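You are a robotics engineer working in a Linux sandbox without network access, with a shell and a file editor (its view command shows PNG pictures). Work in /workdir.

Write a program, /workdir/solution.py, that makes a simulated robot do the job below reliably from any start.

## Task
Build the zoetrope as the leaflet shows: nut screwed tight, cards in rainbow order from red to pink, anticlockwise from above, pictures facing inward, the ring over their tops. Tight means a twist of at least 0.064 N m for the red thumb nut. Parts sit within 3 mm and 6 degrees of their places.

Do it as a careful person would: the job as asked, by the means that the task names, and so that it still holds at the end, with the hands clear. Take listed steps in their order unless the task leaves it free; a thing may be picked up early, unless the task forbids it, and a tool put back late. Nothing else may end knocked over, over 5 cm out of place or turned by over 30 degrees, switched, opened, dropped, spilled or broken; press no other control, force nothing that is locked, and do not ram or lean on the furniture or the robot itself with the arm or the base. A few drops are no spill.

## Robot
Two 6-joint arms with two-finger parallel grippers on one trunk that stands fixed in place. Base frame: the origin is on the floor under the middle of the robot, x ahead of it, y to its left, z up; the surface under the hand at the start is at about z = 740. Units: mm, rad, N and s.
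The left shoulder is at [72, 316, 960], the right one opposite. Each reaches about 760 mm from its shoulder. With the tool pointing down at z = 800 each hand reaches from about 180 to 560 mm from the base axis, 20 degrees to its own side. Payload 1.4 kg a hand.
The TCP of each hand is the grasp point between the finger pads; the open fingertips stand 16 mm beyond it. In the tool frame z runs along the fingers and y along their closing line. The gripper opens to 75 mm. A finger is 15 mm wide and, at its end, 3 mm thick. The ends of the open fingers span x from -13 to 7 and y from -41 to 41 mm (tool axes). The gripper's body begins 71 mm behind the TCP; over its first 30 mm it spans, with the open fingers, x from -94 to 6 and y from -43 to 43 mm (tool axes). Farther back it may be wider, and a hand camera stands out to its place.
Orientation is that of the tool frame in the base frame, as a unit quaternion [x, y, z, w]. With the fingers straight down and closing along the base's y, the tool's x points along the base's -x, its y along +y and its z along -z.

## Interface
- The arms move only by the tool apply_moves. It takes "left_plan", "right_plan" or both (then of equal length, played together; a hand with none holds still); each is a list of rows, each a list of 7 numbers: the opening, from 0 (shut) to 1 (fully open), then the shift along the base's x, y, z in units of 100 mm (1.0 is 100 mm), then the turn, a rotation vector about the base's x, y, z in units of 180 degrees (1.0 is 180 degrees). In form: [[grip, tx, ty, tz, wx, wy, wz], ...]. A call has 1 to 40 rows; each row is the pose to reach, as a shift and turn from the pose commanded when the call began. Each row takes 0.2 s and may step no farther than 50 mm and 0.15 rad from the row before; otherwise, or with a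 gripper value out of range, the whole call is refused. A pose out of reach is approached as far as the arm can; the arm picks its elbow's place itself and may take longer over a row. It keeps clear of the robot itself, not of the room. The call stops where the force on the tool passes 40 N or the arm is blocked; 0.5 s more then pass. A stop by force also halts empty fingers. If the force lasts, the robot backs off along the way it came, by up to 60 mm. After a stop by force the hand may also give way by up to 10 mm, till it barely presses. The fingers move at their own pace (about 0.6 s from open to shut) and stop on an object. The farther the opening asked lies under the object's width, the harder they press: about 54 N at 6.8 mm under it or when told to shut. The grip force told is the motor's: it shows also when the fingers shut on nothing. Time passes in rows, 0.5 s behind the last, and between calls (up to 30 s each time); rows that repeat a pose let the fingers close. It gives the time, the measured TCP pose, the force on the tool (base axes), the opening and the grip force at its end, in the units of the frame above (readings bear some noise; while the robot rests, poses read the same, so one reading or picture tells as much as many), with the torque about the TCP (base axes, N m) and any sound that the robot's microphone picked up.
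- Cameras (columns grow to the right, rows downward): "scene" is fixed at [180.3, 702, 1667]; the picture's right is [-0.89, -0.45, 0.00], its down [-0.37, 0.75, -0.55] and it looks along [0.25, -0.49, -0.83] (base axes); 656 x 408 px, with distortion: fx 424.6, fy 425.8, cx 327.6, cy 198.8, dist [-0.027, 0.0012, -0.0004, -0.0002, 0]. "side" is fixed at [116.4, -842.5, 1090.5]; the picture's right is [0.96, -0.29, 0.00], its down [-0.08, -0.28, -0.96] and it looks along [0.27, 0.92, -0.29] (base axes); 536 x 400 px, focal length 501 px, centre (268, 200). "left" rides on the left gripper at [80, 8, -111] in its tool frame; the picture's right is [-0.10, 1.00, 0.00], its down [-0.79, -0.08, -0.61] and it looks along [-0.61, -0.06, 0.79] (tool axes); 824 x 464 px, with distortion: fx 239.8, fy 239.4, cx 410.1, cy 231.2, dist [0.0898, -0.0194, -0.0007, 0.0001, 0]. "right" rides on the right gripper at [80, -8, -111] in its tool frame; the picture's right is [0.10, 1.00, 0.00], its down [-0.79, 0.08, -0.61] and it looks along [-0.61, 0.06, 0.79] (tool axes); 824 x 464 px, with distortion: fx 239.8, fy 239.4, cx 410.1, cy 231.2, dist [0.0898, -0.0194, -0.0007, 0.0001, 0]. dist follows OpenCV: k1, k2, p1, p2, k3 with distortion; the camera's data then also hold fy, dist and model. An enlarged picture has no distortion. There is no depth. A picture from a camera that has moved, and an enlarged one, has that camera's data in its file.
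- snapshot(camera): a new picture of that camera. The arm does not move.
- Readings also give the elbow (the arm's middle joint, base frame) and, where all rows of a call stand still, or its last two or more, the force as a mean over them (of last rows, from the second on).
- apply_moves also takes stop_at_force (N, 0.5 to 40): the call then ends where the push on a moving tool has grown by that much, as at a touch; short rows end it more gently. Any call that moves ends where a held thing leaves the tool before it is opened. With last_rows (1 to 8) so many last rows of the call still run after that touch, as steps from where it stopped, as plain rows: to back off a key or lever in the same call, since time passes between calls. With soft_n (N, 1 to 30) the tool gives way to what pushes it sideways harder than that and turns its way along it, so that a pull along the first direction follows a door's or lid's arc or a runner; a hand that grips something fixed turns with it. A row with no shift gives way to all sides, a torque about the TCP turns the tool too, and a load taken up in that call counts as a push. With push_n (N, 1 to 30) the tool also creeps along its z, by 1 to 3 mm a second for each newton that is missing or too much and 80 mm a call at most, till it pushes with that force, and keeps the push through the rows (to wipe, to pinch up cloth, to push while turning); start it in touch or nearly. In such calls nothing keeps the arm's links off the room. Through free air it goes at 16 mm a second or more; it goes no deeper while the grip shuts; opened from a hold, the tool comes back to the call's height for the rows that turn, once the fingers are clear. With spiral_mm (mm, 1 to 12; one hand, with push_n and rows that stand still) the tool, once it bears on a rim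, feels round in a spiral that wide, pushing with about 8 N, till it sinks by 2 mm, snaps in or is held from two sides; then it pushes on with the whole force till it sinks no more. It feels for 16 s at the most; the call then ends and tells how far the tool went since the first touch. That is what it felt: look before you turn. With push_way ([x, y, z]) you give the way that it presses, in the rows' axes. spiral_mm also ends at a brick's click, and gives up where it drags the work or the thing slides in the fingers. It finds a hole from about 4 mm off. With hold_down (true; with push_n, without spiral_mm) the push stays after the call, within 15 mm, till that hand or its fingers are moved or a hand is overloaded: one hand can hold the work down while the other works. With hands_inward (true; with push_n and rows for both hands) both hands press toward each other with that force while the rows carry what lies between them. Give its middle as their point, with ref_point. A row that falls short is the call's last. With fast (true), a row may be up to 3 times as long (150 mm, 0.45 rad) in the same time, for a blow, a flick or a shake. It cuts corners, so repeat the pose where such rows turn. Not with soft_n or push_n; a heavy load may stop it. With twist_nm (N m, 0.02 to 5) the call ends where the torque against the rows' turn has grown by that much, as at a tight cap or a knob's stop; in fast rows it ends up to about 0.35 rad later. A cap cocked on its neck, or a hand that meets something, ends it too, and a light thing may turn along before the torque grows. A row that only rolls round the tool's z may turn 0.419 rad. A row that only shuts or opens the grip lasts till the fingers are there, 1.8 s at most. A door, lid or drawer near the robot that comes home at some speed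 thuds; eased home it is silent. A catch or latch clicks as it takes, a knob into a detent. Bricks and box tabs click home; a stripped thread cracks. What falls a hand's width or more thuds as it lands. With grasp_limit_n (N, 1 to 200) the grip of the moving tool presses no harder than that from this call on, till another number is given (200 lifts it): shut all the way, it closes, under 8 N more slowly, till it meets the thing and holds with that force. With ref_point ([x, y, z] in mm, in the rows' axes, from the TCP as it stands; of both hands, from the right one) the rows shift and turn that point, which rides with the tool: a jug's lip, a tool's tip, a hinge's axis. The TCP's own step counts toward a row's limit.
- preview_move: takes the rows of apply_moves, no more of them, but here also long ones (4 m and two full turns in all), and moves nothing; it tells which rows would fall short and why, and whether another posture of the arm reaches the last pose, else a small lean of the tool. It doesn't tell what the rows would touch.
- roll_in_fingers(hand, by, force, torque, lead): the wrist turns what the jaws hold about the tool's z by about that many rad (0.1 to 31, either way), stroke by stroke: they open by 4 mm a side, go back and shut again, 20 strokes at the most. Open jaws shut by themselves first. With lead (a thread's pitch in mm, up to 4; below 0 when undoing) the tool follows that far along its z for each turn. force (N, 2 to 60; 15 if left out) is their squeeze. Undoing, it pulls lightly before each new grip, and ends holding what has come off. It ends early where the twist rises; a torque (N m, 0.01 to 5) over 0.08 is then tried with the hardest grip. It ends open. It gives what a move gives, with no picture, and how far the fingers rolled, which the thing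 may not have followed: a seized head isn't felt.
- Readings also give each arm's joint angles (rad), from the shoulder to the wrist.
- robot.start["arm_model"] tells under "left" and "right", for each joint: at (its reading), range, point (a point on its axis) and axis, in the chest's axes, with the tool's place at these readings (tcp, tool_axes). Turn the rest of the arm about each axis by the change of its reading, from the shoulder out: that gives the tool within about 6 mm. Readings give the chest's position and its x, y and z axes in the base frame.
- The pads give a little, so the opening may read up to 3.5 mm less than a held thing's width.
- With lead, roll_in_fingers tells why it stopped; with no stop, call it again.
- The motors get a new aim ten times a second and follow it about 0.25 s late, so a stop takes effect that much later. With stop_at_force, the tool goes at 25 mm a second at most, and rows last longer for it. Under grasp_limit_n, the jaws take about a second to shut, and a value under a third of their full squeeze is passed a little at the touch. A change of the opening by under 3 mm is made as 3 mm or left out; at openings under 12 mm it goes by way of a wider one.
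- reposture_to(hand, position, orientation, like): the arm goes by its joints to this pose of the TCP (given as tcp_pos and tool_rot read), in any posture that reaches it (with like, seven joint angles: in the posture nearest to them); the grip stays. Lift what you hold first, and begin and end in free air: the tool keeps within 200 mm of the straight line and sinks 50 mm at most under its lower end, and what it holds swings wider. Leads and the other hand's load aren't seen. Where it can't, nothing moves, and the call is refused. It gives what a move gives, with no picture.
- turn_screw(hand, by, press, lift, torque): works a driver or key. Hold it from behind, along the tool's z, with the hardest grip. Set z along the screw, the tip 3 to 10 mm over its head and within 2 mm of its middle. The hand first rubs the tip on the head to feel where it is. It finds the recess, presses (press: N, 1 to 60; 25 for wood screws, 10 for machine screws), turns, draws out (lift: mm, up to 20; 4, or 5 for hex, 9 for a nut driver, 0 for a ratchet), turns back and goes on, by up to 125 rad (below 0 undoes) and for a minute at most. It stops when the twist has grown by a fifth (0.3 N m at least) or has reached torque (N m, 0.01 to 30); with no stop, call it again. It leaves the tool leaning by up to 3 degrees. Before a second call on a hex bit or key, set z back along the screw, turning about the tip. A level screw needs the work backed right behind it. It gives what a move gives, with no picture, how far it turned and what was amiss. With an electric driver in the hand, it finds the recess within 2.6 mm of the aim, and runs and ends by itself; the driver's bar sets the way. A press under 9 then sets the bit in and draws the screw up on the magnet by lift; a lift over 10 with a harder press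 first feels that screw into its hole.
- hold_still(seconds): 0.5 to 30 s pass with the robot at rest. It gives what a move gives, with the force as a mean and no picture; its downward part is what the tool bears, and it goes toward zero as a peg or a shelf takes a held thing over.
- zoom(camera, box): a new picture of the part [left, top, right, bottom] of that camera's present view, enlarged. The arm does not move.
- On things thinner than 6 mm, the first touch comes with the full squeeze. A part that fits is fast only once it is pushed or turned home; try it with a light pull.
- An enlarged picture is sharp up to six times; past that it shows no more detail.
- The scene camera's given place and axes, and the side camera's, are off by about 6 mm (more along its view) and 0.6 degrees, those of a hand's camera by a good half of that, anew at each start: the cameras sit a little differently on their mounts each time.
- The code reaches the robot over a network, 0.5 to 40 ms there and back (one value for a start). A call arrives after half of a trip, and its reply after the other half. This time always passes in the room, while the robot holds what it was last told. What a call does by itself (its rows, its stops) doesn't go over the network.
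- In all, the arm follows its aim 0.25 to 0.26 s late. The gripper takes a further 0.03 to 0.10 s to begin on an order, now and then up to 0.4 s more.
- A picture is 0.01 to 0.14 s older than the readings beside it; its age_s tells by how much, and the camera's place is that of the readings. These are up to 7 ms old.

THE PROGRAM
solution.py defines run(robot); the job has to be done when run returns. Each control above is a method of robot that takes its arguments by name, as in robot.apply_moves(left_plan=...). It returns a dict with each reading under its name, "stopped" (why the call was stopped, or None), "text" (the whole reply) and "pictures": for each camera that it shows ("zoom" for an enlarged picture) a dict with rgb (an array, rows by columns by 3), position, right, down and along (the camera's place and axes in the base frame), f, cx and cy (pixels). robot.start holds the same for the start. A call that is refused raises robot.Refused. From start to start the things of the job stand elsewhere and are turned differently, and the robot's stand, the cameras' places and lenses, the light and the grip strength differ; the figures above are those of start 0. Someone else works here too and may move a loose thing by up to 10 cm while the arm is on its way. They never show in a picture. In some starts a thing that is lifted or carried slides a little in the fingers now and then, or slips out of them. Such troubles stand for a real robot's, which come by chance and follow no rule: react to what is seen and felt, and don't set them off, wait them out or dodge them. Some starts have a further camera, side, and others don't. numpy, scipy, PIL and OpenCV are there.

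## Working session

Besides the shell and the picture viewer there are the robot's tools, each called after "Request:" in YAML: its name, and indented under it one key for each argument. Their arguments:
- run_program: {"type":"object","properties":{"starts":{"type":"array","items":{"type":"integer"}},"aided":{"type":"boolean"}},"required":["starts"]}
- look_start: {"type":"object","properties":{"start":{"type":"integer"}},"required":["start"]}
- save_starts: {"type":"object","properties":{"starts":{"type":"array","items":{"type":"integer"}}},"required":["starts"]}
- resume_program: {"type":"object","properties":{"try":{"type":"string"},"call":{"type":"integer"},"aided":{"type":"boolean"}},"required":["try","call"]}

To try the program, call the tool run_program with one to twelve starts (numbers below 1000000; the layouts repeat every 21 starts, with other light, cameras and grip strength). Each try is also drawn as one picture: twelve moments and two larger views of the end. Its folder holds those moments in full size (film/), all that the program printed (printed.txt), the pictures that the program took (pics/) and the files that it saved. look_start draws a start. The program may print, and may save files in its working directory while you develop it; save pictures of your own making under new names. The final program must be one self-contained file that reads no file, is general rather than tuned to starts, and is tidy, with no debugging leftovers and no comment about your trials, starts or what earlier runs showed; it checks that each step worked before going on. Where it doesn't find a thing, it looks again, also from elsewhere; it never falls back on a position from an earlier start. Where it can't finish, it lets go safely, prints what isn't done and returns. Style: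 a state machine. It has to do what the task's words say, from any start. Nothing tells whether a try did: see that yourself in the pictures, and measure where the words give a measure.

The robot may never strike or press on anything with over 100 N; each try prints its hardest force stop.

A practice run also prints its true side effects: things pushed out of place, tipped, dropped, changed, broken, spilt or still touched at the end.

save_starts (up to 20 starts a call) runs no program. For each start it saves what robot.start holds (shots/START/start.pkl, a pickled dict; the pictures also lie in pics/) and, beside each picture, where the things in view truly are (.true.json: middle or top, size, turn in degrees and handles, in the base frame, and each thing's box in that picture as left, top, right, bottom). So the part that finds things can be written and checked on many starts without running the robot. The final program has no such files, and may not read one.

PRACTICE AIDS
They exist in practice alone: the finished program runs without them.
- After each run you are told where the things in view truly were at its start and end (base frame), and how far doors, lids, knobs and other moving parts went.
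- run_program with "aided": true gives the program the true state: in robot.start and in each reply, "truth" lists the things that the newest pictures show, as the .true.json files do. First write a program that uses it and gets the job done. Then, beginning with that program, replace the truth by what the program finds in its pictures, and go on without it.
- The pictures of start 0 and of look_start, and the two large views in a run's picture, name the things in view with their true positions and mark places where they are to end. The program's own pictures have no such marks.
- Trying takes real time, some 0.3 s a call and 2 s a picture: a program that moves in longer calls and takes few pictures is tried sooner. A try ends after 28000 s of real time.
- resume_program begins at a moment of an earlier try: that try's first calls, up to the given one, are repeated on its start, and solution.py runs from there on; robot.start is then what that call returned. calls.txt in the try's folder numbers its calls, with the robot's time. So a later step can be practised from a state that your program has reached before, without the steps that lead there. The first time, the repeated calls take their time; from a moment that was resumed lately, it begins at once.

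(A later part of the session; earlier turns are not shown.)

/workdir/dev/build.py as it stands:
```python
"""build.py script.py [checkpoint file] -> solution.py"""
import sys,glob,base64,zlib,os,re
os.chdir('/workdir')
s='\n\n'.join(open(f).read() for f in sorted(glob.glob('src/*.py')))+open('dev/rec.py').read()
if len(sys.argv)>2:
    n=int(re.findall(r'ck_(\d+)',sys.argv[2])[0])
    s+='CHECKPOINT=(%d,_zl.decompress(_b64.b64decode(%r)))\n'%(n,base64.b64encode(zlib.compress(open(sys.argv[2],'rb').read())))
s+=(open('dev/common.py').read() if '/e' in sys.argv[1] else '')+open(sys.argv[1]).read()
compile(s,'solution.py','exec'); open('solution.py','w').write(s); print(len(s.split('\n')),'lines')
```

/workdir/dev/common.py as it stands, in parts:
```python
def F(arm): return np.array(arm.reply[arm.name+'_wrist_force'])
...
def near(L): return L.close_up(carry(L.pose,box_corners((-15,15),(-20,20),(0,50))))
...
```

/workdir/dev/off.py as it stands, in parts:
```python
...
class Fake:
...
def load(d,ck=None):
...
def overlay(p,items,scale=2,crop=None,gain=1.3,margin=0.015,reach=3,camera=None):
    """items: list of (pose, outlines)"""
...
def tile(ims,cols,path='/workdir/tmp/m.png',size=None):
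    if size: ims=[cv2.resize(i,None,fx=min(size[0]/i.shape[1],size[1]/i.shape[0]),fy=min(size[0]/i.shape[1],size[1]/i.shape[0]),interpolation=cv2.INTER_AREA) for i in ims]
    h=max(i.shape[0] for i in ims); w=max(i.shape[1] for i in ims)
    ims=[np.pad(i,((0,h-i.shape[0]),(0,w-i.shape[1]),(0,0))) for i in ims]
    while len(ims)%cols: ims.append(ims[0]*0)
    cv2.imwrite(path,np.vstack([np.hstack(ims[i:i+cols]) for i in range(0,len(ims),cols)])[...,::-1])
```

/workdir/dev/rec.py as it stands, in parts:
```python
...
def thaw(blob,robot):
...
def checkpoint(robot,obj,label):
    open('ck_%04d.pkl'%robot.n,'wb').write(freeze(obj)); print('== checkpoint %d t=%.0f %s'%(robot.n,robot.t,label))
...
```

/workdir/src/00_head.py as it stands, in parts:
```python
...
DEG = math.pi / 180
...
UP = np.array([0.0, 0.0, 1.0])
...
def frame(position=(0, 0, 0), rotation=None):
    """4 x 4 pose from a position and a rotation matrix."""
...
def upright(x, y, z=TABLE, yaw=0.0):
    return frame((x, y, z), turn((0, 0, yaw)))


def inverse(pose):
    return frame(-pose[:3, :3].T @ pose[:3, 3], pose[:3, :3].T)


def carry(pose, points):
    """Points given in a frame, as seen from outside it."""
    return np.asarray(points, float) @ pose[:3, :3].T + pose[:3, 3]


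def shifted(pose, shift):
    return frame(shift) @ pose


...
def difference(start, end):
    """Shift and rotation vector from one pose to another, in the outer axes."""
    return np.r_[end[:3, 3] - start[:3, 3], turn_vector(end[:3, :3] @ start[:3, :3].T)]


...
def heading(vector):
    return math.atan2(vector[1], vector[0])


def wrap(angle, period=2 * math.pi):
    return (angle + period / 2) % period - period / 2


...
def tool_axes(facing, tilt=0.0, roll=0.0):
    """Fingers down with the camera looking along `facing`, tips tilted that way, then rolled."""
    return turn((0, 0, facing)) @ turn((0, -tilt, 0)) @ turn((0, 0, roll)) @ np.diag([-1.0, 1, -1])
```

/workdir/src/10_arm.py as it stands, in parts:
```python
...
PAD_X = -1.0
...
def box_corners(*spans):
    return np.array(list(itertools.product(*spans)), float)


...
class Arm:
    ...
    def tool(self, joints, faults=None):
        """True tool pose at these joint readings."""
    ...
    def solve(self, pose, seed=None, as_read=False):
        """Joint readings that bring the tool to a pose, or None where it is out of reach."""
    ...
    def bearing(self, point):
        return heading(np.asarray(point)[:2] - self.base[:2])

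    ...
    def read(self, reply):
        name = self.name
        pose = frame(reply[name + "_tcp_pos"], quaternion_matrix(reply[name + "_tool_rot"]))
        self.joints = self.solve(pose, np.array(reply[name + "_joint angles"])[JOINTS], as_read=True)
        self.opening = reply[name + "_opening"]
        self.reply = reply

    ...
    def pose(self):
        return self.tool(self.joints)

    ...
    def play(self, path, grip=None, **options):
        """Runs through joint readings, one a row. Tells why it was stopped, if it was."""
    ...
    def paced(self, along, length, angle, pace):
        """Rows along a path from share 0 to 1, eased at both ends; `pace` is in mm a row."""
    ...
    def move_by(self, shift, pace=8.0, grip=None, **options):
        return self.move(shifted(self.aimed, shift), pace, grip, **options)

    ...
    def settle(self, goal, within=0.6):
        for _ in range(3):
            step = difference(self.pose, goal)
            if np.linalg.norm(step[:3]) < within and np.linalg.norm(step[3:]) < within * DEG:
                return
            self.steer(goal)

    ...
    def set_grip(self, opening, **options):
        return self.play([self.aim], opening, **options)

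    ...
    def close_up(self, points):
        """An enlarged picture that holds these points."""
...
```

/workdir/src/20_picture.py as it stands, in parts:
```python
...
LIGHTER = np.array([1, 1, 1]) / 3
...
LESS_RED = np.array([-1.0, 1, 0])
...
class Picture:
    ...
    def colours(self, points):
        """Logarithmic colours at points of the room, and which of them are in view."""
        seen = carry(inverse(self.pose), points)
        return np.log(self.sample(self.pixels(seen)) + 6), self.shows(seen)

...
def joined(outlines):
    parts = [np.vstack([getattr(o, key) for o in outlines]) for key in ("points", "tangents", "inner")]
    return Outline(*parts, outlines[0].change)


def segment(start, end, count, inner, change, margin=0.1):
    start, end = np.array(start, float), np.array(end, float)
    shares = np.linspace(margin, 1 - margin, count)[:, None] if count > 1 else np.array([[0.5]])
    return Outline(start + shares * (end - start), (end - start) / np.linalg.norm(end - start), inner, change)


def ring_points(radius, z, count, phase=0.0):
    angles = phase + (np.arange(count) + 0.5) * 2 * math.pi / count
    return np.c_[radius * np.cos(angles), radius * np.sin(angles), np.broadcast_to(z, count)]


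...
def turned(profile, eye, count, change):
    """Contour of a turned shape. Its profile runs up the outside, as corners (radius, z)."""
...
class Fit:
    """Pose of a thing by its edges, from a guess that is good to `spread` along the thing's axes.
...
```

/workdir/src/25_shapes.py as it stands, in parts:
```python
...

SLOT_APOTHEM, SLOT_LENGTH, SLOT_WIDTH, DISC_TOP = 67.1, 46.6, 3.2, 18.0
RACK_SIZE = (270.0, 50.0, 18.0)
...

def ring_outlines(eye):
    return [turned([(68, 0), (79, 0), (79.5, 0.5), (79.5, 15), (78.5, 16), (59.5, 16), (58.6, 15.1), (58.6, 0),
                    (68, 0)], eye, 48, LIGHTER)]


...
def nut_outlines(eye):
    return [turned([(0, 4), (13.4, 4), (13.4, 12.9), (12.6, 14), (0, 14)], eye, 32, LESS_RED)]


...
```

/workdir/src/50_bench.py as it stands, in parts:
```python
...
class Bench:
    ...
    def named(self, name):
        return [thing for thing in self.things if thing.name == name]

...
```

```bash
cd /workdir && python3 - <<'E'
s=open('src/25_shapes.py').read()
s=s.replace("return [turned([(0, 4), (13.4, 4), (13.4, 12.9), (12.6, 14), (0, 14)], eye, 32, LESS_RED)]","return [turned([(0, 5), (13.35, 5), (13.35, 12.9), (12.6, 14), (0, 14)], eye, 64, LESS_RED)]")
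s=s.replace('''def ring_outlines(eye):''','''def slot_pose(index):
    """A slot's mouth in the turntable's frame, with x pointing outward."""
    return upright(0, 0, DISC_TOP, index * math.pi / 4) @ frame((SLOT_APOTHEM, 0, 0))


def slot_outlines(indices):
    corners = np.array([(-1, -1, 0), (1, -1, 0), (1, 1, 0), (-1, 1, 0)]) * (SLOT_WIDTH / 2, SLOT_LENGTH / 2, 0)
    outline = joined([segment(*carry(slot_pose(index), corners[[i, i - 1]]), (6, 1)[i % 2], slot_pose(index)[:3, 3],
                              LIGHTER) for index in indices for i in range(4)])
    return lambda eye: [outline]


def ring_outlines(eye):''')
s=s.replace("67.1, 46.6, 3.2, 18.0","67.1, 46.6, 3.2, 17.9")
open('src/25_shapes.py','w').write(s)
E
cat >> dev/common.py <<'E'
def yaw_of(p,pose):
    ys=np.arange(0,45,1)*DEG; sc=[]
    base=np.array([(67.1,y,17.9) for y in np.linspace(-22,22,12)])
    for y in ys:
        pts=np.vstack([carry(pose@upright(0,0,0,y+k*math.pi/4),base) for k in range(8)])
        c,s=p.colours(pts); sc.append(c.mean(1)[s].mean() if s.any() else 9)
    return wrap(ys[np.argmin(sc)],math.pi/4)
def relnut(L,t,held=True,guess=None):
    p=L.close_up(carry(t.pose,np.vstack([ring_points(70,18,12),[(0,0,85)]])))
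    f=Fit(p,t.pose,turntable_outlines,(6,6,3,.01,.01,1e-4),8)
    f=Fit(p,f.pose@upright(0,0,0,yaw_of(p,f.pose)),slot_outlines(range(8)),(2,2,2,.02,.02,.03),2); t.pose=f.pose
    q=near(L) if held else L.close_up(carry(t.pose,box_corners((-20,20),(-20,20),(45,85))))
    g=q.tool@L.hold if held else t.pose@frame(guess*UP)
    fn=Fit(q,g,nut_outlines,(3,3,3,.001,.001,1e-4) if held else (.3,.3,8,.001,.001,1e-4),3 if held else 6,0.006)
    if held: L.hold=inverse(q.tool)@fn.pose
    r=fn.pose[:3,3]-t.place+52*UP
    print('  rel',L.robot.n,r,'shares %.2f %.2f'%(f.share,fn.share),'turntable',t.place,'yaw %.1f'%(heading(t.pose[:3,0])/DEG),'hold',L.hold[:3,3],'lag',difference(L.aimed,L.pose)[:3],'F',F(L),L.reply['left_ft_torque'])
    return r
def swivel(L,centre,angle,drop=0,**o):
    start=L.aimed; last=[L.aim]
    def along(s):
        last[0]=L.solve(frame(centre-drop*s*UP)@upright(0,0,0,angle*s)@frame(-centre)@start,last[0]); return last[0]
    return L.play(L.paced(along,0,abs(angle),12),**o)
E
cat > dev/e13.py <<'E'
def main(robot,B):
    L,R=B.arms
    t=B.named('turntable')[0]
    L.move_by(-difference(L.pose,L.aimed)[2]*UP+3*UP)
    swivel(L,t.place,105*DEG)
    for i in range(3):
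        r=relnut(L,t)
        if np.hypot(*r[:2])<.4: break
        L.move_by((-r[0],-r[1],117.5-r[2]))
    checkpoint(robot,B,'centred')
    for i in range(3):
        L.move_by(-2.5*UP); r=relnut(L,t)
    checkpoint(robot,B,'pressed')
    for i in range(3):
        swivel(L,t.place,-70*DEG); r=relnut(L,t)
    checkpoint(robot,B,'turned')
    for i in range(3):
        L.move_by(3*UP); r=relnut(L,t)
E
python3 dev/build.py dev/e13.py runs/017_start0/ck_0184.pkl
```

```text
1202 lines
```

Request:
resume_program:
  try: "runs/017_start0"
  call: 184

```text
start 0: the program ran to its end; ended at 226 s after 38 calls; force stops 0; side effects: zo nut is still touched; picture: runs/018_start0/film.png
truly, at the start (base frame, mm): spindle stand middle [438.0, 203.0, 797.0], turned 95.0 degrees; brass collar middle [349.0, 91.0, 746.0], turned 175.0 degrees; brass collar middle [573.0, 270.0, 746.0], turned 45.0 degrees; slotted turntable middle [531.0, -40.0, 760.0], turned -79.0 degrees; red picture card middle [380.0, 351.0, 788.0], turned 106.0 degrees; orange picture card middle [533.0, 417.0, 788.0], turned 98.0 degrees; yellow picture card middle [344.0, 478.0, 788.0], turned 106.0 degrees; green picture card middle [516.0, 547.0, 788.0], turned 98.0 degrees; teal picture card middle [542.0, 351.0, 788.0], turned 98.0 degrees; blue picture card middle [326.0, 541.0, 788.0], turned 106.0 degrees; purple picture card middle [524.0, 482.0, 788.0], turned 98.0 degrees; pink picture card middle [362.0, 414.0, 788.0], turned 106.0 degrees; black rim ring middle [381.0, -277.0, 748.0], turned 42.0 degrees; red thumb nut middle [542.0, 161.0, 747.0], turned 49.0 degrees; card rack middle [355.0, 446.0, 749.0], turned -74.0 degrees; card rack middle [530.0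, 450.0, 749.0], turned -82.0 degrees
truly, at the end (base frame, mm): spindle stand middle [395.0, 117.0, 801.0], turned 87.0 degrees; brass collar middle [396.0, 118.0, 841.0], turned 25.0 degrees; slotted turntable middle [396.0, 117.0, 815.0], turned -66.0 degrees; red picture card middle [380.0, 351.0, 788.0], turned 106.0 degrees; orange picture card middle [533.0, 417.0, 788.0], turned 98.0 degrees; yellow picture card middle [344.0, 478.0, 788.0], turned 106.0 degrees; green picture card middle [516.0, 547.0, 788.0], turned 98.0 degrees; teal picture card middle [542.0, 351.0, 788.0], turned 98.0 degrees; blue picture card middle [326.0, 541.0, 788.0], turned 106.0 degrees; purple picture card middle [524.0, 482.0, 788.0], turned 98.0 degrees; pink picture card middle [362.0, 414.0, 788.0], turned 106.0 degrees; black rim ring middle [381.0, -277.0, 748.0], turned 42.0 degrees; red thumb nut middle [397.0, 118.0, 860.0], turned -147.0 degrees; card rack middle [355.0, 446.0, 749.0], turned -74.0 degrees; leaflet middle [742.0, 237.0, 873.0], turned -88.0 degrees; rinsing cup middle [525.0, -660.0, 765.0], turned -90.0 degrees
  rel 188 [ -0.94  -3.48 115.41] shares 0.96 0.96 turntable [398.06 116.19 792.04] yaw -21.5 hold [-0.13  0.07 20.54] lag [ 0.23 -0.55  0.59] F [ 2.5 -1.5 -1.4] [-0.07, -0.02, -0.01]
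  rel 191 [ -1.58  -0.44 117.11] shares 0.95 0.98 turntable [398.6  116.9  792.23] yaw -21.4 hold [ 0.13  0.11 20.21] lag [-0.79  0.03  0.23] F [ 0.2 -0.9 -0.6] [-0.01, 0.0, 0.04]
  rel 194 [  1.     0.06 118.73] shares 0.94 0.93 turntable [398.36 117.36 791.64] yaw -21.4 hold [-0.16  0.1  20.58] lag [-0.48 -0.02  1.03] F [-5.2  1.9 -1. ] [-0.04, 0.0, 0.02]
== checkpoint 195 t=210 centred
  rel 198 [ -0.59   0.44 116.54] shares 0.96 0.91 turntable [398.53 117.03 791.76] yaw -21.4 hold [ 0.17  0.09 20.16] lag [-0.47  0.53  2.16] F [1.  0.2 1. ] [-0.03, 0.08, -0.02]
  rel 201 [ -0.32   0.17 115.85] shares 0.96 0.93 turntable [398.06 116.5  791.47] yaw -21.4 hold [ 0.22  0.12 20.1 ] lag [-0.48 -0.17  3.75] F [ 1.2 -1.   5.5] [0.08, 0.01, 0.02]
  rel 204 [ -0.23  -0.02 115.92] shares 0.96 0.96 turntable [397.75 116.19 790.9 ] yaw -21.5 hold [ 0.21  0.11 20.11] lag [-0.79 -0.68  5.54] F [ 0.1  1.6 10.1] [0.06, 0.02, 0.02]
== checkpoint 204 t=213 pressed
  rel 207 [ -1.    -0.43 111.82] shares 0.96 0.93 turntable [397.23 116.23 791.86] yaw -21.6 hold [ 0.31  0.13 20.01] lag [-1.97  0.01  2.36] F [-4.8  2.7  2.1] [0.16, 0.09, 0.04]
  rel 210 [ -0.46   1.26 111.62] shares 0.97 0.89 turntable [397.14 116.06 791.89] yaw -21.7 hold [ 0.39  0.07 19.86] lag [-0.59  1.81  2.42] F [ 6.7 -3.3  3.6] [-0.16, 0.38, 0.05]
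  rel 213 [  1.58   1.17 111.81] shares 0.96 0.89 turntable [396.88 116.33 790.87] yaw -21.8 hold [ 0.39 -0.03 19.6 ] lag [2.19 1.18 1.76] F [ 4.4 -1.1  2.4] [-0.02, 0.11, 0.05]
== checkpoint 213 t=223 turned
  rel 216 [  1.8    1.29 111.91] shares 0.98 0.91 turntable [395.37 115.82 791.7 ] yaw -21.8 hold [ 0.54 -0.01 19.41] lag [ 0.78  0.78 -0.52] F [-3.   1.9 -4.6] [0.08, -0.22, 0.05]
  rel 219 [  2.26   1.51 111.63] shares 0.95 0.87 turntable [393.1  115.78 792.93] yaw -21.7 hold [ 0.34 -0.01 19.65] lag [-0.62  1.38 -2.59] F [-2.9  1.2 -5.9] [0.07, -0.16, 0.01]
  rel 222 [  3.07   1.82 111.85] shares 0.94 0.89 turntable [390.4  114.16 795.21] yaw -21.7 hold [ 0.47 -0.   19.47] lag [-2.55  0.19 -3.47] F [-3.5  2.8 -6.8] [0.05, -0.05, 0.02]
```

```bash
cd /workdir && cat runs/018_start0/printed.txt
```

```text
  rel 188 [ -0.94  -3.48 115.41] shares 0.96 0.96 turntable [398.06 116.19 792.04] yaw -21.5 hold [-0.13  0.07 20.54] lag [ 0.23 -0.55  0.59] F [ 2.5 -1.5 -1.4] [-0.07, -0.02, -0.01]
  rel 191 [ -1.58  -0.44 117.11] shares 0.95 0.98 turntable [398.6  116.9  792.23] yaw -21.4 hold [ 0.13  0.11 20.21] lag [-0.79  0.03  0.23] F [ 0.2 -0.9 -0.6] [-0.01, 0.0, 0.04]
  rel 194 [  1.     0.06 118.73] shares 0.94 0.93 turntable [398.36 117.36 791.64] yaw -21.4 hold [-0.16  0.1  20.58] lag [-0.48 -0.02  1.03] F [-5.2  1.9 -1. ] [-0.04, 0.0, 0.02]
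== checkpoint 195 t=210 centred
  rel 198 [ -0.59   0.44 116.54] shares 0.96 0.91 turntable [398.53 117.03 791.76] yaw -21.4 hold [ 0.17  0.09 20.16] lag [-0.47  0.53  2.16] F [1.  0.2 1. ] [-0.03, 0.08, -0.02]
  rel 201 [ -0.32   0.17 115.85] shares 0.96 0.93 turntable [398.06 116.5  791.47] yaw -21.4 hold [ 0.22  0.12 20.1 ] lag [-0.48 -0.17  3.75] F [ 1.2 -1.   5.5] [0.08, 0.01, 0.02]
  rel 204 [ -0.23  -0.02 115.92] shares 0.96 0.96 turntable [397.75 116.19 790.9 ] yaw -21.5 hold [ 0.21  0.11 20.11] lag [-0.79 -0.68  5.54] F [ 0.1  1.6 10.1] [0.06, 0.02, 0.02]
== checkpoint 204 t=213 pressed
  rel 207 [ -1.    -0.43 111.82] shares 0.96 0.93 turntable [397.23 116.23 791.86] yaw -21.6 hold [ 0.31  0.13 20.01] lag [-1.97  0.01  2.36] F [-4.8  2.7  2.1] [0.16, 0.09, 0.04]
  rel 210 [ -0.46   1.26 111.62] shares 0.97 0.89 turntable [397.14 116.06 791.89] yaw -21.7 hold [ 0.39  0.07 19.86] lag [-0.59  1.81  2.42] F [ 6.7 -3.3  3.6] [-0.16, 0.38, 0.05]
  rel 213 [  1.58   1.17 111.81] shares 0.96 0.89 turntable [396.88 116.33 790.87] yaw -21.8 hold [ 0.39 -0.03 19.6 ] lag [2.19 1.18 1.76] F [ 4.4 -1.1  2.4] [-0.02, 0.11, 0.05]
== checkpoint 213 t=223 turned
  rel 216 [  1.8    1.29 111.91] shares 0.98 0.91 turntable [395.37 115.82 791.7 ] yaw -21.8 hold [ 0.54 -0.01 19.41] lag [ 0.78  0.78 -0.52] F [-3.   1.9 -4.6] [0.08, -0.22, 0.05]
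  rel 219 [  2.26   1.51 111.63] shares 0.95 0.87 turntable [393.1  115.78 792.93] yaw -21.7 hold [ 0.34 -0.01 19.65] lag [-0.62  1.38 -2.59] F [-2.9  1.2 -5.9] [0.07, -0.16, 0.01]
  rel 222 [  3.07   1.82 111.85] shares 0.94 0.89 turntable [390.4  114.16 795.21] yaw -21.7 hold [ 0.47 -0.   19.47] lag [-2.55  0.19 -3.47] F [-3.5  2.8 -6.8] [0.05, -0.05, 0.02]
```

```bash
cd /workdir && cat > tmp/n5.py <<'E'
import sys; sys.path.insert(0,'/workdir/dev')
from off import *
arms,pics,log=load('runs/018_start0','runs/017_start0/ck_0184.pkl')
a0,pics0,_=load('runs/017_start0','runs/016_start0/ck_0149.pkl')
B=thaw(open('runs/018_start0/ck_0195.pkl','rb').read(),Fake(None)); L=B.arms[0]
ims=[overlay(p,[(p.tool@L.hold,nut_outlines)],1,gain=1.6,reach=0)[:,150:680] for p in (pics0[175],pics0[184],pics[188],pics[194],pics[204],pics[207],pics[210],pics[213],pics[222])]
tile(ims,3)
for l in log[:6]: print(l[0],l[2].get('left_opening'),l[2].get('left_grasp_force'))
E
python3 tmp/n5.py
```

```text
apply_moves 26.2 54.2
apply_moves 26.2 53.7
zoom None None
zoom None None
apply_moves 26.2 53.6
zoom None None
```

View /workdir/tmp/m.png

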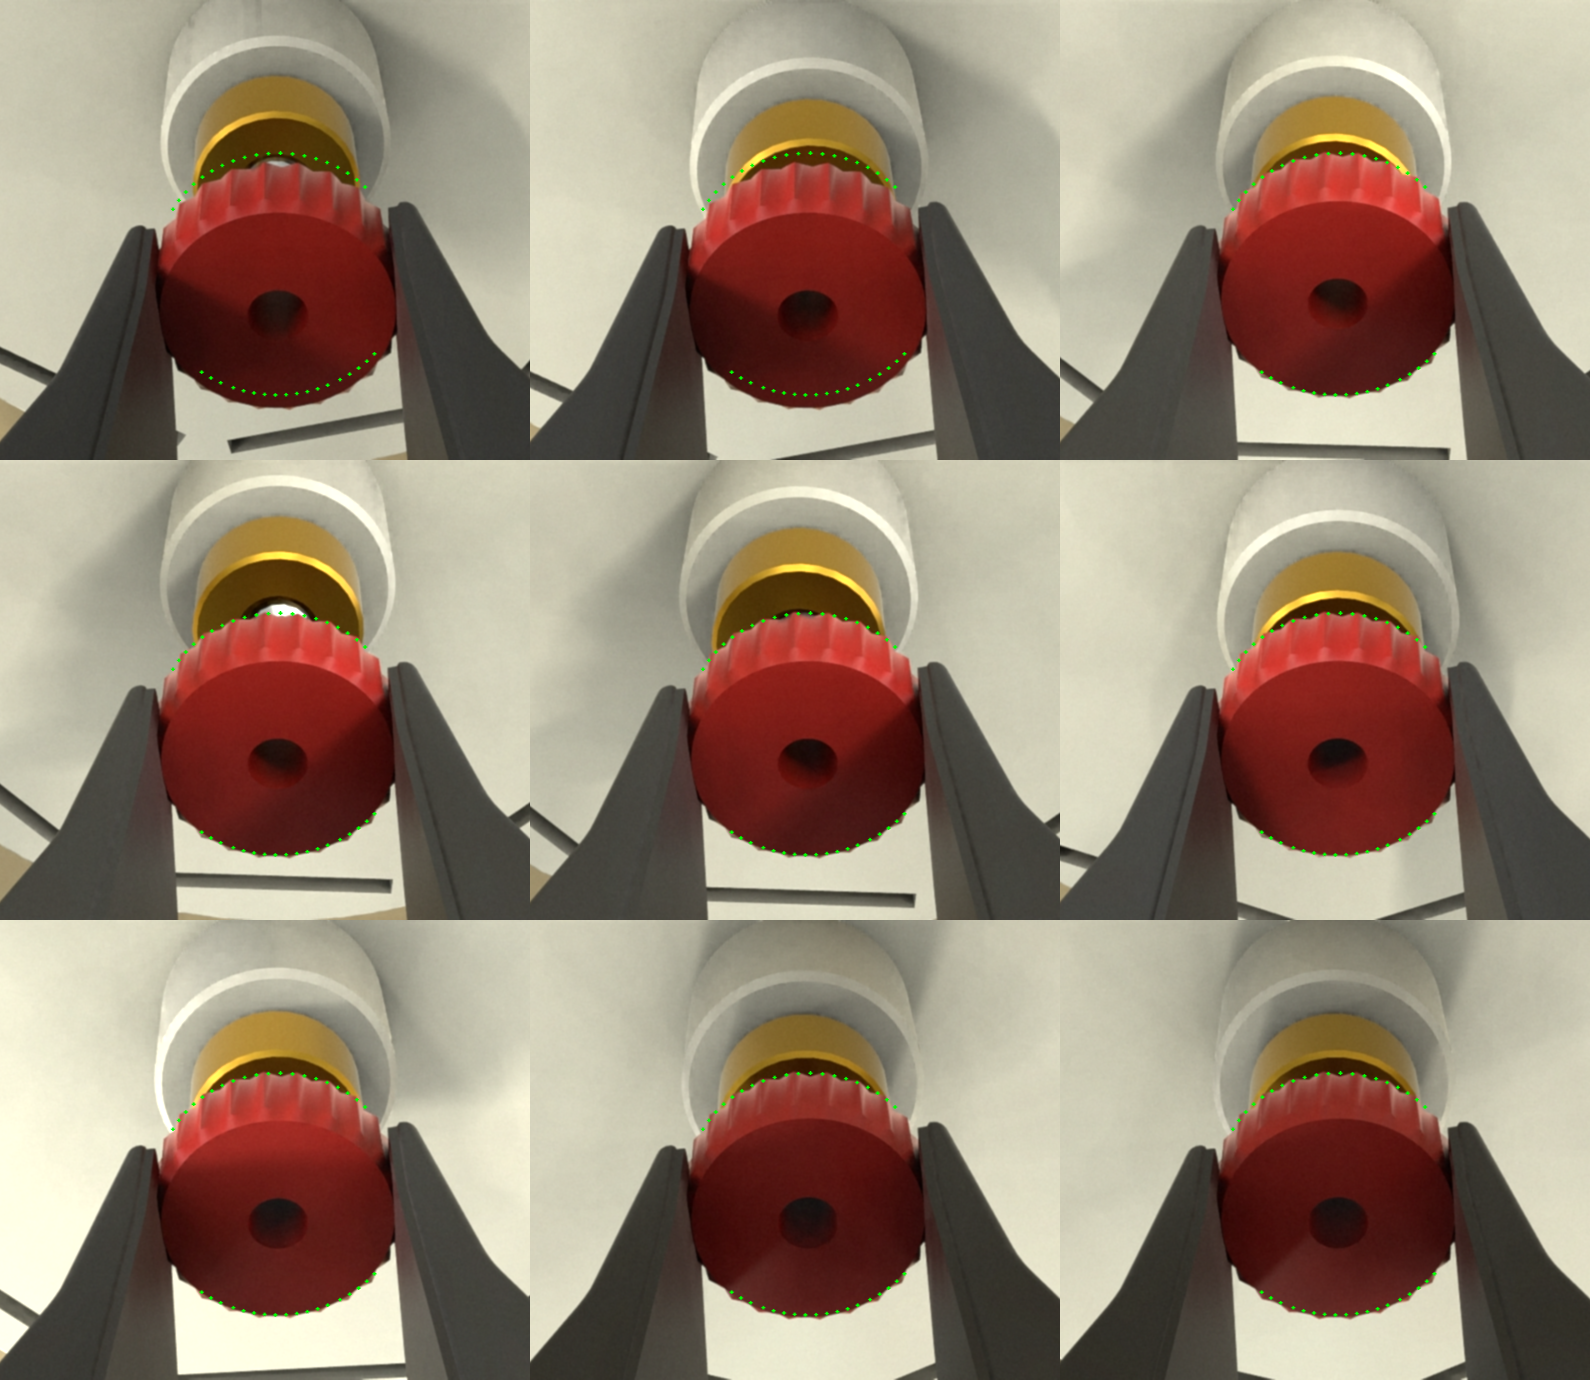

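```bash
cd /workdir && sed -i 's/(0, 5), (13.35, 5), (13.35, 12.9), (12.6, 14)/(0, 4.7), (13.35, 4.7), (13.35, 12.9), (12.65, 14)/' src/25_shapes.py
cat > dev/e14.py <<'E'
def main(robot,B):
    L,R=B.arms
    t=B.named('turntable')[0]
    L.move_by(1*UP)
    L.load=None; L.set_grip(40); r=relnut(L,t,False,59)
    swivel(L,t.place,105*DEG)
    r=relnut(L,t,False,59)
    G=frame(t.place+(r[2]-52+20.5)*UP,tool_axes(L.bearing(t.place))); G=shifted(G,-G[:3,0]*PAD_X)
    L.settle(G)
    checkpoint(robot,B,'open at nut')
    for i in range(3):
        rep=robot.roll_in_fingers(hand='left',by=20,lead=1.0,torque=0.1,force=15); L.read(rep); L.aim=L.joints.copy(); L.grip=L.opening
        print('t',rep['t'],'joints',L.joints,'pose-G',difference(G,L.pose)[:3],difference(G,L.pose)[3:]/DEG,'open',L.opening)
        r=relnut(L,t,False,r[2]-52-2)
        checkpoint(robot,B,'rolled')
    L.move_by(40*UP)
E
python3 dev/build.py dev/e14.py runs/018_start0/ck_0213.pkl
```

```text
1200 lines
```

Request:
resume_program:
  try: "runs/018_start0"
  call: 213

```text
start 0: the program crashed; ended at 311 s after 19 calls; force stops 0; side effects: zo nut is still touched; picture: runs/019_start0/film.png
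truly, at the start (base frame, mm): spindle stand middle [438.0, 203.0, 797.0], turned 95.0 degrees; brass collar middle [349.0, 91.0, 746.0], turned 175.0 degrees; brass collar middle [573.0, 270.0, 746.0], turned 45.0 degrees; slotted turntable middle [531.0, -40.0, 760.0], turned -79.0 degrees; red picture card middle [380.0, 351.0, 788.0], turned 106.0 degrees; orange picture card middle [533.0, 417.0, 788.0], turned 98.0 degrees; yellow picture card middle [344.0, 478.0, 788.0], turned 106.0 degrees; green picture card middle [516.0, 547.0, 788.0], turned 98.0 degrees; teal picture card middle [542.0, 351.0, 788.0], turned 98.0 degrees; blue picture card middle [326.0, 541.0, 788.0], turned 106.0 degrees; purple picture card middle [524.0, 482.0, 788.0], turned 98.0 degrees; pink picture card middle [362.0, 414.0, 788.0], turned 106.0 degrees; black rim ring middle [381.0, -277.0, 748.0], turned 42.0 degrees; red thumb nut middle [542.0, 161.0, 747.0], turned 49.0 degrees; card rack middle [355.0, 446.0, 749.0], turned -74.0 degrees; card rack middle [530.0, 450.0, 749.0], turned -82.0 degrees
truly, at the end (base frame, mm): spindle stand middle [403.0, 119.0, 797.0], turned 87.0 degrees; brass collar middle [404.0, 119.0, 838.0], turned 25.0 degrees; slotted turntable middle [404.0, 119.0, 812.0], turned -66.0 degrees; red picture card middle [380.0, 351.0, 788.0], turned 106.0 degrees; orange picture card middle [533.0, 417.0, 788.0], turned 98.0 degrees; yellow picture card middle [344.0, 478.0, 788.0], turned 106.0 degrees; green picture card middle [516.0, 547.0, 788.0], turned 98.0 degrees; teal picture card middle [542.0, 351.0, 788.0], turned 98.0 degrees; blue picture card middle [326.0, 541.0, 788.0], turned 106.0 degrees; purple picture card middle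 [524.0, 482.0, 788.0], turned 98.0 degrees; pink picture card middle [362.0, 414.0, 788.0], turned 106.0 degrees; black rim ring middle [381.0, -277.0, 748.0], turned 42.0 degrees; red thumb nut middle [403.0, 119.0, 857.0], turned 112.0 degrees; card rack middle [355.0, 446.0, 749.0], turned -74.0 degrees; rinsing cup middle [525.0, -660.0, 765.0], turned -90.0 degrees; leaflet middle [742.0, 237.0, 873.0], turned -88.0 degrees
 [  0.6    0.22 110.08] shares 0.95 0.74 turntable [398.49 118.1  791.3 ] yaw -21.6 hold [ 0.39 -0.03 19.6 ] lag [0. 0. 0.] F [ 2.2 -1.8  0.2] [-0.05, 0.0, -0.02]
== checkpoint 226 t=263 rolled
   [call 227] STOPPED the arm has no room for the strokes
   [call 227 roll_in_fingers] fingers rolled: 0.052 / strokes: 3 / stopped: the arm has no room for the strokes
t 286.6 joints [ 0.6   0.42  1.75  0.98  1.59 -2.05] pose-G [-3.1  -5.64 -1.36] [   0.43    1.59 -126.31] open 27.2
  rel 229 [  0.5    0.04 109.66] shares 0.96 0.69 turntable [397.94 115.94 791.04] yaw -21.9 hold [ 0.39 -0.03 19.6 ] lag [0. 0. 0.] F [-2.1  2.4 -1. ] [-0.01, -0.05, 0.01]
== checkpoint 229 t=287 rolled
   [call 230] STOPPED the arm has no room for the strokes
   [call 230 roll_in_fingers] fingers rolled: 0.052 / strokes: 3 / stopped: the arm has no room for the strokes
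t 311.1 joints [ 0.62  0.43  1.75  0.99  1.6  -2.05] pose-G [-8.31 -8.74 -1.47] [   0.46    2.91 -127.24] open 25.5
  rel 232 [  0.65   0.2  109.95] shares 0.98 0.76 turntable [397.79 114.69 791.05] yaw -21.8 hold [ 0.39 -0.03 19.6 ] lag [0. 0. 0.] F [-2.9  2.9  0.1] [-0.14, -0.06, -0.02]
== checkpoint 232 t=311 rolled
Traceback (most recent call last):
  File "solution.py", line 1150, in run
    main(robot,B)
    ~~~~^^^^^^^^^
  File "solution.py", line 1199, in main
    L.move_by(40*UP)
    ~~~~~~~~~^^^^^^^
  File "solution.py", line 329, in move_by
    return self.move(shifted(self.aimed, shift), pace, grip, **options)
           ~~~~~~~~~^^^^^^^^^^^^^^^^^^^^^^^^^^^^^^^^^^^^^^^^^^^^^^^^^^^
  File "solution.py", line 326, in move
    return self.play(self.line(goal, pace), grip, **options)
                     ~~~~~~~~~^^^^^^^^^^^^
  File "solution.py", line 323, in line
    return self.paced(along, np.linalg.norm(step[:3]), np.linalg.norm(step[3:]), pace)
           ~~~~~~~~~~^^^^^^^^^^^^^^^^^^^^^^^^^^^^^^^^^^^^^^^^^^^^^^^^^^^^^^^^^^^^^^^^^
  File "solution.py", line 305, in paced
    path = [along(t - 0.3 * math.sin(2 * math.pi * t) / (2 * math.pi)) for t in times]
            ~~~~~^^^^^^^^^^^^^^^^^^^^^^^^^^^^^^^^^^^^^^^^^^^^^^^^^^^^^
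  File "solution.py", line 319, in along
    raise Trouble(f"the {self.name} arm cannot reach along its way")
<run_path>.Trouble: the left arm cannot reach along its way
```

```bash
cd /workdir && head -8 runs/019_start0/printed.txt; python3 - <<'E'
import pickle
st,log=pickle.load(open('/workdir/runs/019_start0/calls.pkl','rb'))
for l in log:
    if l[0]=='roll_in_fingers': print(l[2]['text']); break
E
```

```text
  rel 217 [  0.87   0.43 110.49] shares 0.96 0.83 turntable [397.33 116.48 791.03] yaw -21.7 hold [ 0.39 -0.03 19.6 ] lag [1.18 0.58 1.29] F [-1.5  1.1  0.1] [-0.02, -0.07, 0.02]
  rel 220 [  0.22  -0.21 109.28] shares 0.95 0.78 turntable [397.86 117.68 792.14] yaw -21.5 hold [ 0.39 -0.03 19.6 ] lag [ 0.16 -0.53  1.58] F [-2.9  1.8  0.1] [-0.04, 0.02, -0.03]
== checkpoint 223 t=232 open at nut
   [call 224] STOPPED the arm has no room for the strokes
   [call 224 roll_in_fingers] fingers rolled: 1.798 / strokes: 5 / stopped: the arm has no room for the strokes
t 262.7 joints [ 0.59  0.42  1.75  0.97  1.58 -2.  ] pose-G [ 1.29 -1.33 -0.83] [   0.13    0.35 -122.29] open 26.9
  rel 226 [  0.6    0.22 110.08] shares 0.95 0.74 turntable [398.49 118.1  791.3 ] yaw -21.6 hold [ 0.39 -0.03 19.6 ] lag [0. 0. 0.] F [ 2.2 -1.8  0.2] [-0.05, 0.0, -0.02]
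== checkpoint 226 t=263 rolled
t: 262.7
left_tcp_pos: [402.6, 121.5, 872.0]
left_tool_rot: [0.962, 0.273, 0.003, 0.0]
left_wrist_force: [2.2, -1.8, 0.2]
left_ft_torque: [-0.05, 0.0, -0.02]
left_opening: 26.9
left_grasp_force: 12.5
left_joint angles: [0.586, 0.424, 0.0, 1.747, 0.967, 1.574, -2.002]
left_elbow: [167.0, 228.9, 1200.9]
right_tcp_pos: [284.3, -517.9, 986.0]
right_tool_rot: [0.402, 0.915, 0.006, 0.023]
right_wrist_force: [0.2, 0.0, 0.0]
right_ft_torque: [-0.01, -0.02, 0.01]
right_opening: 75.1
right_grasp_force: 0.1
right_joint angles: [-0.791, 0.291, 0.0, 1.461, 1.353, 1.543, 0.038]
right_elbow: [127.2, -368.0, 1213.0]
chest position: [-0.0, -0.1, 959.9]
chest axes: [[1.0, 0.0, 0.0], [0.0, 1.0, 0.0], [0.0, 0.0, 1.0]]
fingers rolled: 1.798
strokes: 5
stopped: the arm has no room for the strokes
```

```bash
cd /workdir && cat > dev/e15.py <<'E'
def stroke(L,centre,f0,f1,step,grip=None,**o):
    n=math.ceil(abs(f1-f0)/step); path=[]; last=L.aim
    for f in np.linspace(f0,f1,n+1)[1:]:
        R=tool_axes(f); last=L.solve(frame(centre-R[:,0]*PAD_X,R),last); path.append(last)
    return L.play(path,grip,**o)
def main(robot,B):
    L,R=B.arms
    t=B.named('turntable')[0]; face=L.bearing(t.place); z=109.7
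    a,b=face+105*DEG,face-105*DEG
    stroke(L,t.place+(z-52+20)*UP,face,a,.13,40)
    for i in range(13):
        C=t.place+(z-52+20)*UP
        L.set_grip(0,grasp_limit_n=15); t0=robot.t
        why=stroke(L,C,a,b,.13,twist_nm=0.15)
        now=heading(-L.pose[:3,0]); print(i,'turned %.0f'%(wrap(a-now-math.pi)/DEG+180),'F',F(L),L.reply['left_ft_torque'],'lag',difference(L.aimed,L.pose)[:3],difference(L.aimed,L.pose)[5]/DEG,'open',L.opening,L.reply['left_grasp_force'],'dt',robot.t-t0)
        L.set_grip(38); stroke(L,C,face+wrap(now-face),a,.4,fast=True)
        r=relnut(L,t,False,z-52); z=max(104,.5*(z-.58)+.5*r[2])
        checkpoint(robot,B,'stroke')
    L.move_by(40*UP)
E
python3 dev/build.py dev/e15.py runs/019_start0/ck_0223.pkl
```

```text
1203 lines
```

Request:
resume_program:
  try: "runs/019_start0"
  call: 223

```text
start 0: the program ran to its end; ended at 392 s after 80 calls; force stops 0; side effects: none; picture: runs/020_start0/film.png
truly, at the start (base frame, mm): spindle stand middle [438.0, 203.0, 797.0], turned 95.0 degrees; brass collar middle [349.0, 91.0, 746.0], turned 175.0 degrees; brass collar middle [573.0, 270.0, 746.0], turned 45.0 degrees; slotted turntable middle [531.0, -40.0, 760.0], turned -79.0 degrees; red picture card middle [380.0, 351.0, 788.0], turned 106.0 degrees; orange picture card middle [533.0, 417.0, 788.0], turned 98.0 degrees; yellow picture card middle [344.0, 478.0, 788.0], turned 106.0 degrees; green picture card middle [516.0, 547.0, 788.0], turned 98.0 degrees; teal picture card middle [542.0, 351.0, 788.0], turned 98.0 degrees; blue picture card middle [326.0, 541.0, 788.0], turned 106.0 degrees; purple picture card middle [524.0, 482.0, 788.0], turned 98.0 degrees; pink picture card middle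 [362.0, 414.0, 788.0], turned 106.0 degrees; black rim ring middle [381.0, -277.0, 748.0], turned 42.0 degrees; red thumb nut middle [542.0, 161.0, 747.0], turned 49.0 degrees; card rack middle [355.0, 446.0, 749.0], turned -74.0 degrees; card rack middle [530.0, 450.0, 749.0], turned -82.0 degrees
truly, at the end (base frame, mm): spindle stand middle [407.0, 116.0, 797.0], turned 39.0 degrees; brass collar middle [407.0, 116.0, 838.0], turned -18.0 degrees; slotted turntable middle [407.0, 116.0, 812.0], turned -109.0 degrees; red picture card middle [380.0, 351.0, 788.0], turned 106.0 degrees; orange picture card middle [533.0, 417.0, 788.0], turned 98.0 degrees; yellow picture card middle [344.0, 478.0, 788.0], turned 106.0 degrees; green picture card middle [516.0, 547.0, 788.0], turned 98.0 degrees; teal picture card middle [542.0, 351.0, 788.0], turned 98.0 degrees; blue picture card middle [326.0, 541.0, 788.0], turned 106.0 degrees; purple picture card middle [524.0, 482.0, 788.0], turned 98.0 degrees; pink picture card middle [362.0, 414.0, 788.0], turned 106.0 degrees; black rim ring middle [381.0, -277.0, 748.0], turned 42.0 degrees; red thumb nut middle [407.0, 116.0, 852.0], turned 13.0 degrees; rinsing cup middle [525.0, -660.0, 765.0], turned -90.0 degrees; leaflet middle [742.0, 237.0, 873.0], turned -88.0 degrees; easel head bar middle [455.0, -745.0, 747.0], turned 0.0 degrees
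318 stroke
7 turned 210 F [ 4.  -2.8  2.6] [0.01, 0.05, 0.07] lag [-0.14  0.12  1.05] 0.31139319184225434 open 26.9 15.7 dt 6.400000000000034
  rel 272 [  0.38   0.15 104.4 ] shares 0.95 0.86 turntable [398.53 117.41 791.99] yaw -22.2 hold [ 0.39 -0.03 19.6 ] lag [ 0.15 -0.91 -0.14] F [ 2.9 -0.4  0.9] [-0.01, -0.03, -0.04]
== checkpoint 272 t=330 stroke
8 turned 210 F [-0.6 -0.9 -0.1] [0.02, -0.04, 0.05] lag [ 0.   -0.11 -0.29] 0.41513495889459645 open 26.9 13.5 dt 6.399999999999977
  rel 278 [  0.45   0.29 103.77] shares 0.95 0.80 turntable [399.11 117.12 792.14] yaw -22.9 hold [ 0.39 -0.03 19.6 ] lag [-0.9  -0.03 -0.48] F [ 0.   0.6 -0.7] [0.03, 0.03, -0.08]
== checkpoint 278 t=341 stroke
   [call 280] STOPPED stopped in row 18 (left hand): the torque grew by the amount asked; the commanded pose is now the measured one
9 turned 121 F [-4.   2.4 -0.3] [-0.03, 0.03, -0.07] lag [0. 0. 0.] 0.0 open 26.9 15.4 dt 6.599999999999966
  rel 284 [  0.32   0.14 104.01] shares 0.95 0.84 turntable [399.87 112.86 792.06] yaw -34.2 hold [ 0.39 -0.03 19.6 ] lag [-0.49 -0.84 -0.78] F [ 4.7 -2.2 -0.9] [-0.02, 0.06, -0.07]
== checkpoint 284 t=353 stroke
   [call 286] STOPPED stopped in row 10 (left hand): the torque grew by the amount asked; the commanded pose is now the measured one
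10 turned 63 F [ 7.5 -2.9  0. ] [-0.04, 0.02, -0.16] lag [0. 0. 0.] 0.0 open 26.5 15.1 dt 4.5
  rel 290 [  0.57   0.22 104.37] shares 0.95 0.81 turntable [399.16 112.34 792.  ] yaw -54.1 hold [ 0.39 -0.03 19.6 ] lag [-0.29 -0.67 -1.03] F [ 5.2 -1.9 -0.8] [0.03, 0.01, -0.06]
== checkpoint 290 t=362 stroke
   [call 292] STOPPED stopped in row 17 (left hand): the torque grew by the amount asked; the commanded pose is now the measured one
11 turned 107 F [-0.9  0.   0.3] [-0.02, 0.06, -0.17] lag [0. 0. 0.] 0.0 open 26.9 15.0 dt 7.100000000000023
  rel 296 [  1.05   0.16 103.87] shares 0.95 0.83 turntable [400.63 109.13 791.74] yaw -66.3 hold [ 0.39 -0.03 19.6 ] lag [-0.68 -0.04 -0.27] F [ 1.2 -0.7  1.8] [0.04, 0.07, 0.0]
== checkpoint 296 t=373 stroke
   [call 298] STOPPED stopped in row 29 (left hand): the torque grew by the amount asked; the commanded pose is now the measured one
12 turned 208 F [-1.7  1.1  0.2] [0.04, 0.05, -0.05] lag [0. 0. 0.] 0.0 open 26.9 13.6 dt 11.900000000000034
  rel 302 [  0.49   0.32 104.04] shares 0.96 0.88 turntable [402.1  112.03 791.7 ] yaw -64.6 hold [ 0.39 -0.03 19.6 ] lag [-0.48 -1.01 -0.13] F [-2.7  0.7 -0.5] [0.01, -0.06, -0.05]
== checkpoint 302 t=390 stroke
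```

```bash
cd /workdir && cut -c1-220 runs/020_start0/printed.txt
```

```text
0 turned 210 F [ 2.3 -1.9  1.7] [-0.09, 0.07, 0.02] lag [-0.39 -1.38 -0.01] 0.3096658075040572 open 26.5 15.5 dt 6.300000000000011
  rel 230 [  0.35  -0.26 108.83] shares 0.95 0.84 turntable [398.44 116.8  792.05] yaw -21.4 hold [ 0.39 -0.03 19.6 ] lag [-1.48  0.08 -0.2 ] F [ 5.2 -2.4  0.1] [-0.04, 0.02, -0.02]
== checkpoint 230 t=248 stroke
1 turned 210 F [ 3.3 -2.4  1.4] [0.01, 0.13, 0.03] lag [-0.17  0.08  0.01] 0.05532361474301785 open 26.9 15.5 dt 6.400000000000006
  rel 236 [  0.38   0.39 107.3 ] shares 0.94 0.83 turntable [398.72 117.31 792.28] yaw -22.0 hold [ 0.39 -0.03 19.6 ] lag [-0.78  0.16  0.5 ] F [ 4.6 -1.9  0.3] [0.0, 0.05, -0.03]
== checkpoint 236 t=260 stroke
2 turned 210 F [-0.4  0.5  0.8] [-0.16, -0.06, 0.05] lag [-0.53 -0.22  0.81] 0.415271680049097 open 26.9 15.3 dt 6.400000000000034
  rel 242 [  0.39  -0.2  107.71] shares 0.95 0.81 turntable [398.24 116.95 792.35] yaw -22.0 hold [ 0.39 -0.03 19.6 ] lag [-0.44  0.13  0.33] F [ 4.7 -2.3  0. ] [0.02, 0.04, -0.05]
== checkpoint 242 t=271 stroke
3 turned 210 F [-0.8  0.8  1.1] [-0.16, -0.04, 0.05] lag [0.25 0.34 0.9 ] 0.41517115697936047 open 26.5 14.7 dt 6.399999999999977
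  rel 248 [  0.35   0.23 106.78] shares 0.94 0.83 turntable [398.83 117.1  792.45] yaw -22.0 hold [ 0.39 -0.03 19.6 ] lag [-1.06  0.71  0.49] F [ 5.2 -2.3 -1. ] [0.01, 0.01, -0.05]
== checkpoint 248 t=283 stroke
4 turned 210 F [ 1.5 -1.1  1.1] [-0.11, -0.12, 0.08] lag [-0.23  0.19  1.05] 0.4651697046041409 open 26.5 15.0 dt 6.400000000000034
  rel 254 [  0.37  -0.1  106.39] shares 0.95 0.78 turntable [398.55 117.24 791.82] yaw -22.0 hold [ 0.39 -0.03 19.6 ] lag [-1.43 -0.02 -0.95] F [-3.1  0.9 -1.1] [-0.07, -0.01, -0.08]
== checkpoint 254 t=294 stroke
5 turned 209 F [ 2.8 -2.4  0.9] [-0.17, 0.01, 0.07] lag [0.07 0.26 0.6 ] 0.565567038699321 open 26.9 15.7 dt 6.400000000000034
  rel 260 [  0.28   0.02 105.62] shares 0.95 0.83 turntable [398.52 117.26 792.12] yaw -22.1 hold [ 0.39 -0.03 19.6 ] lag [ 0.05 -0.38 -0.09] F [-0.2  0.2  0.8] [-0.07, -0.01, -0.04]
== checkpoint 260 t=306 stroke
6 turned 209 F [ 5.1 -3.3 -0.7] [-0.07, 0.05, 0.03] lag [ 0.   -0.37  0.15] 0.5700372930220837 open 26.9 15.4 dt 6.399999999999977
  rel 266 [  0.3    0.06 104.66] shares 0.95 0.83 turntable [398.46 117.47 791.92] yaw -22.1 hold [ 0.39 -0.03 19.6 ] lag [-0.51  0.3  -0.04] F [ 0.3  0.  -0.9] [-0.01, 0.0, -0.03]
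== checkpoint 266 t=318 stroke
7 turned 210 F [ 4.  -2.8  2.6] [0.01, 0.05, 0.07] lag [-0.14  0.12  1.05] 0.31139319184225434 open 26.9 15.7 dt 6.400000000000034
  rel 272 [  0.38   0.15 104.4 ] shares 0.95 0.86 turntable [398.53 117.41 791.99] yaw -22.2 hold [ 0.39 -0.03 19.6 ] lag [ 0.15 -0.91 -0.14] F [ 2.9 -0.4  0.9] [-0.01, -0.03, -0.04]
== checkpoint 272 t=330 stroke
8 turned 210 F [-0.6 -0.9 -0.1] [0.02, -0.04, 0.05] lag [ 0.   -0.11 -0.29] 0.41513495889459645 open 26.9 13.5 dt 6.399999999999977
  rel 278 [  0.45   0.29 103.77] shares 0.95 0.80 turntable [399.11 117.12 792.14] yaw -22.9 hold [ 0.39 -0.03 19.6 ] lag [-0.9  -0.03 -0.48] F [ 0.   0.6 -0.7] [0.03, 0.03, -0.08]
== checkpoint 278 t=341 stroke
   [call 280] STOPPED stopped in row 18 (left hand): the torque grew by the amount asked; the commanded pose is now the measured one
9 turned 121 F [-4.   2.4 -0.3] [-0.03, 0.03, -0.07] lag [0. 0. 0.] 0.0 open 26.9 15.4 dt 6.599999999999966
  rel 284 [  0.32   0.14 104.01] shares 0.95 0.84 turntable [399.87 112.86 792.06] yaw -34.2 hold [ 0.39 -0.03 19.6 ] lag [-0.49 -0.84 -0.78] F [ 4.7 -2.2 -0.9] [-0.02, 0.06, -0.07]
== checkpoint 284 t=353 stroke
   [call 286] STOPPED stopped in row 10 (left hand): the torque grew by the amount asked; the commanded pose is now the measured one
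10 turned 63 F [ 7.5 -2.9  0. ] [-0.04, 0.02, -0.16] lag [0. 0. 0.] 0.0 open 26.5 15.1 dt 4.5
  rel 290 [  0.57   0.22 104.37] shares 0.95 0.81 turntable [399.16 112.34 792.  ] yaw -54.1 hold [ 0.39 -0.03 19.6 ] lag [-0.29 -0.67 -1.03] F [ 5.2 -1.9 -0.8] [0.03, 0.01, -0.06]
== checkpoint 290 t=362 stroke
   [call 292] STOPPED stopped in row 17 (left hand): the torque grew by the amount asked; the commanded pose is now the measured one
11 turned 107 F [-0.9  0.   0.3] [-0.02, 0.06, -0.17] lag [0. 0. 0.] 0.0 open 26.9 15.0 dt 7.100000000000023
  rel 296 [  1.05   0.16 103.87] shares 0.95 0.83 turntable [400.63 109.13 791.74] yaw -66.3 hold [ 0.39 -0.03 19.6 ] lag [-0.68 -0.04 -0.27] F [ 1.2 -0.7  1.8] [0.04, 0.07, 0.0]
== checkpoint 296 t=373 stroke
   [call 298] STOPPED stopped in row 29 (left hand): the torque grew by the amount asked; the commanded pose is now the measured one
12 turned 208 F [-1.7  1.1  0.2] [0.04, 0.05, -0.05] lag [0. 0. 0.] 0.0 open 26.9 13.6 dt 11.900000000000034
  rel 302 [  0.49   0.32 104.04] shares 0.96 0.88 turntable [402.1  112.03 791.7 ] yaw -64.6 hold [ 0.39 -0.03 19.6 ] lag [-0.48 -1.01 -0.13] F [-2.7  0.7 -0.5] [0.01, -0.06, -0.05]
== checkpoint 302 t=390 stroke
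```

```bash
cd /workdir
sed -n 1,5p dev/e15.py >> dev/common.py
cat > dev/e16.py <<'E'
def main(robot,B):
    L,R=B.arms
    t=B.named('turntable')[0]; face=L.bearing(t.place); z=104.3
    a,b=face+105*DEG,face-105*DEG
    for i,(g,push,tw) in enumerate(((15,5,.15),(15,5,.15),(20,7,.2),(200,12,.8))):
        C=t.place+(z-52+20)*UP
        L.set_grip(0,grasp_limit_n=g); t0=robot.t
        why=stroke(L,C-push*UP,a,b,.08,twist_nm=tw)
        now=heading(-L.pose[:3,0]); print(i,'turned %.0f'%(wrap(a-now-math.pi)/DEG+180),'F',F(L),L.reply['left_ft_torque'],'lag',difference(L.aimed,L.pose)[:3],difference(L.aimed,L.pose)[5]/DEG,'open',L.opening,L.reply['left_grasp_force'],'dt',robot.t-t0)
        L.set_grip(38); stroke(L,C,face+wrap(now-face),a,.4,fast=True)
        r=relnut(L,t,False,z-52)
        if i==1: checkpoint(robot,B,'tight')
    L.move_by(40*UP)
E
python3 dev/build.py dev/e16.py runs/020_start0/ck_0278.pkl
```

```text
1202 lines
```

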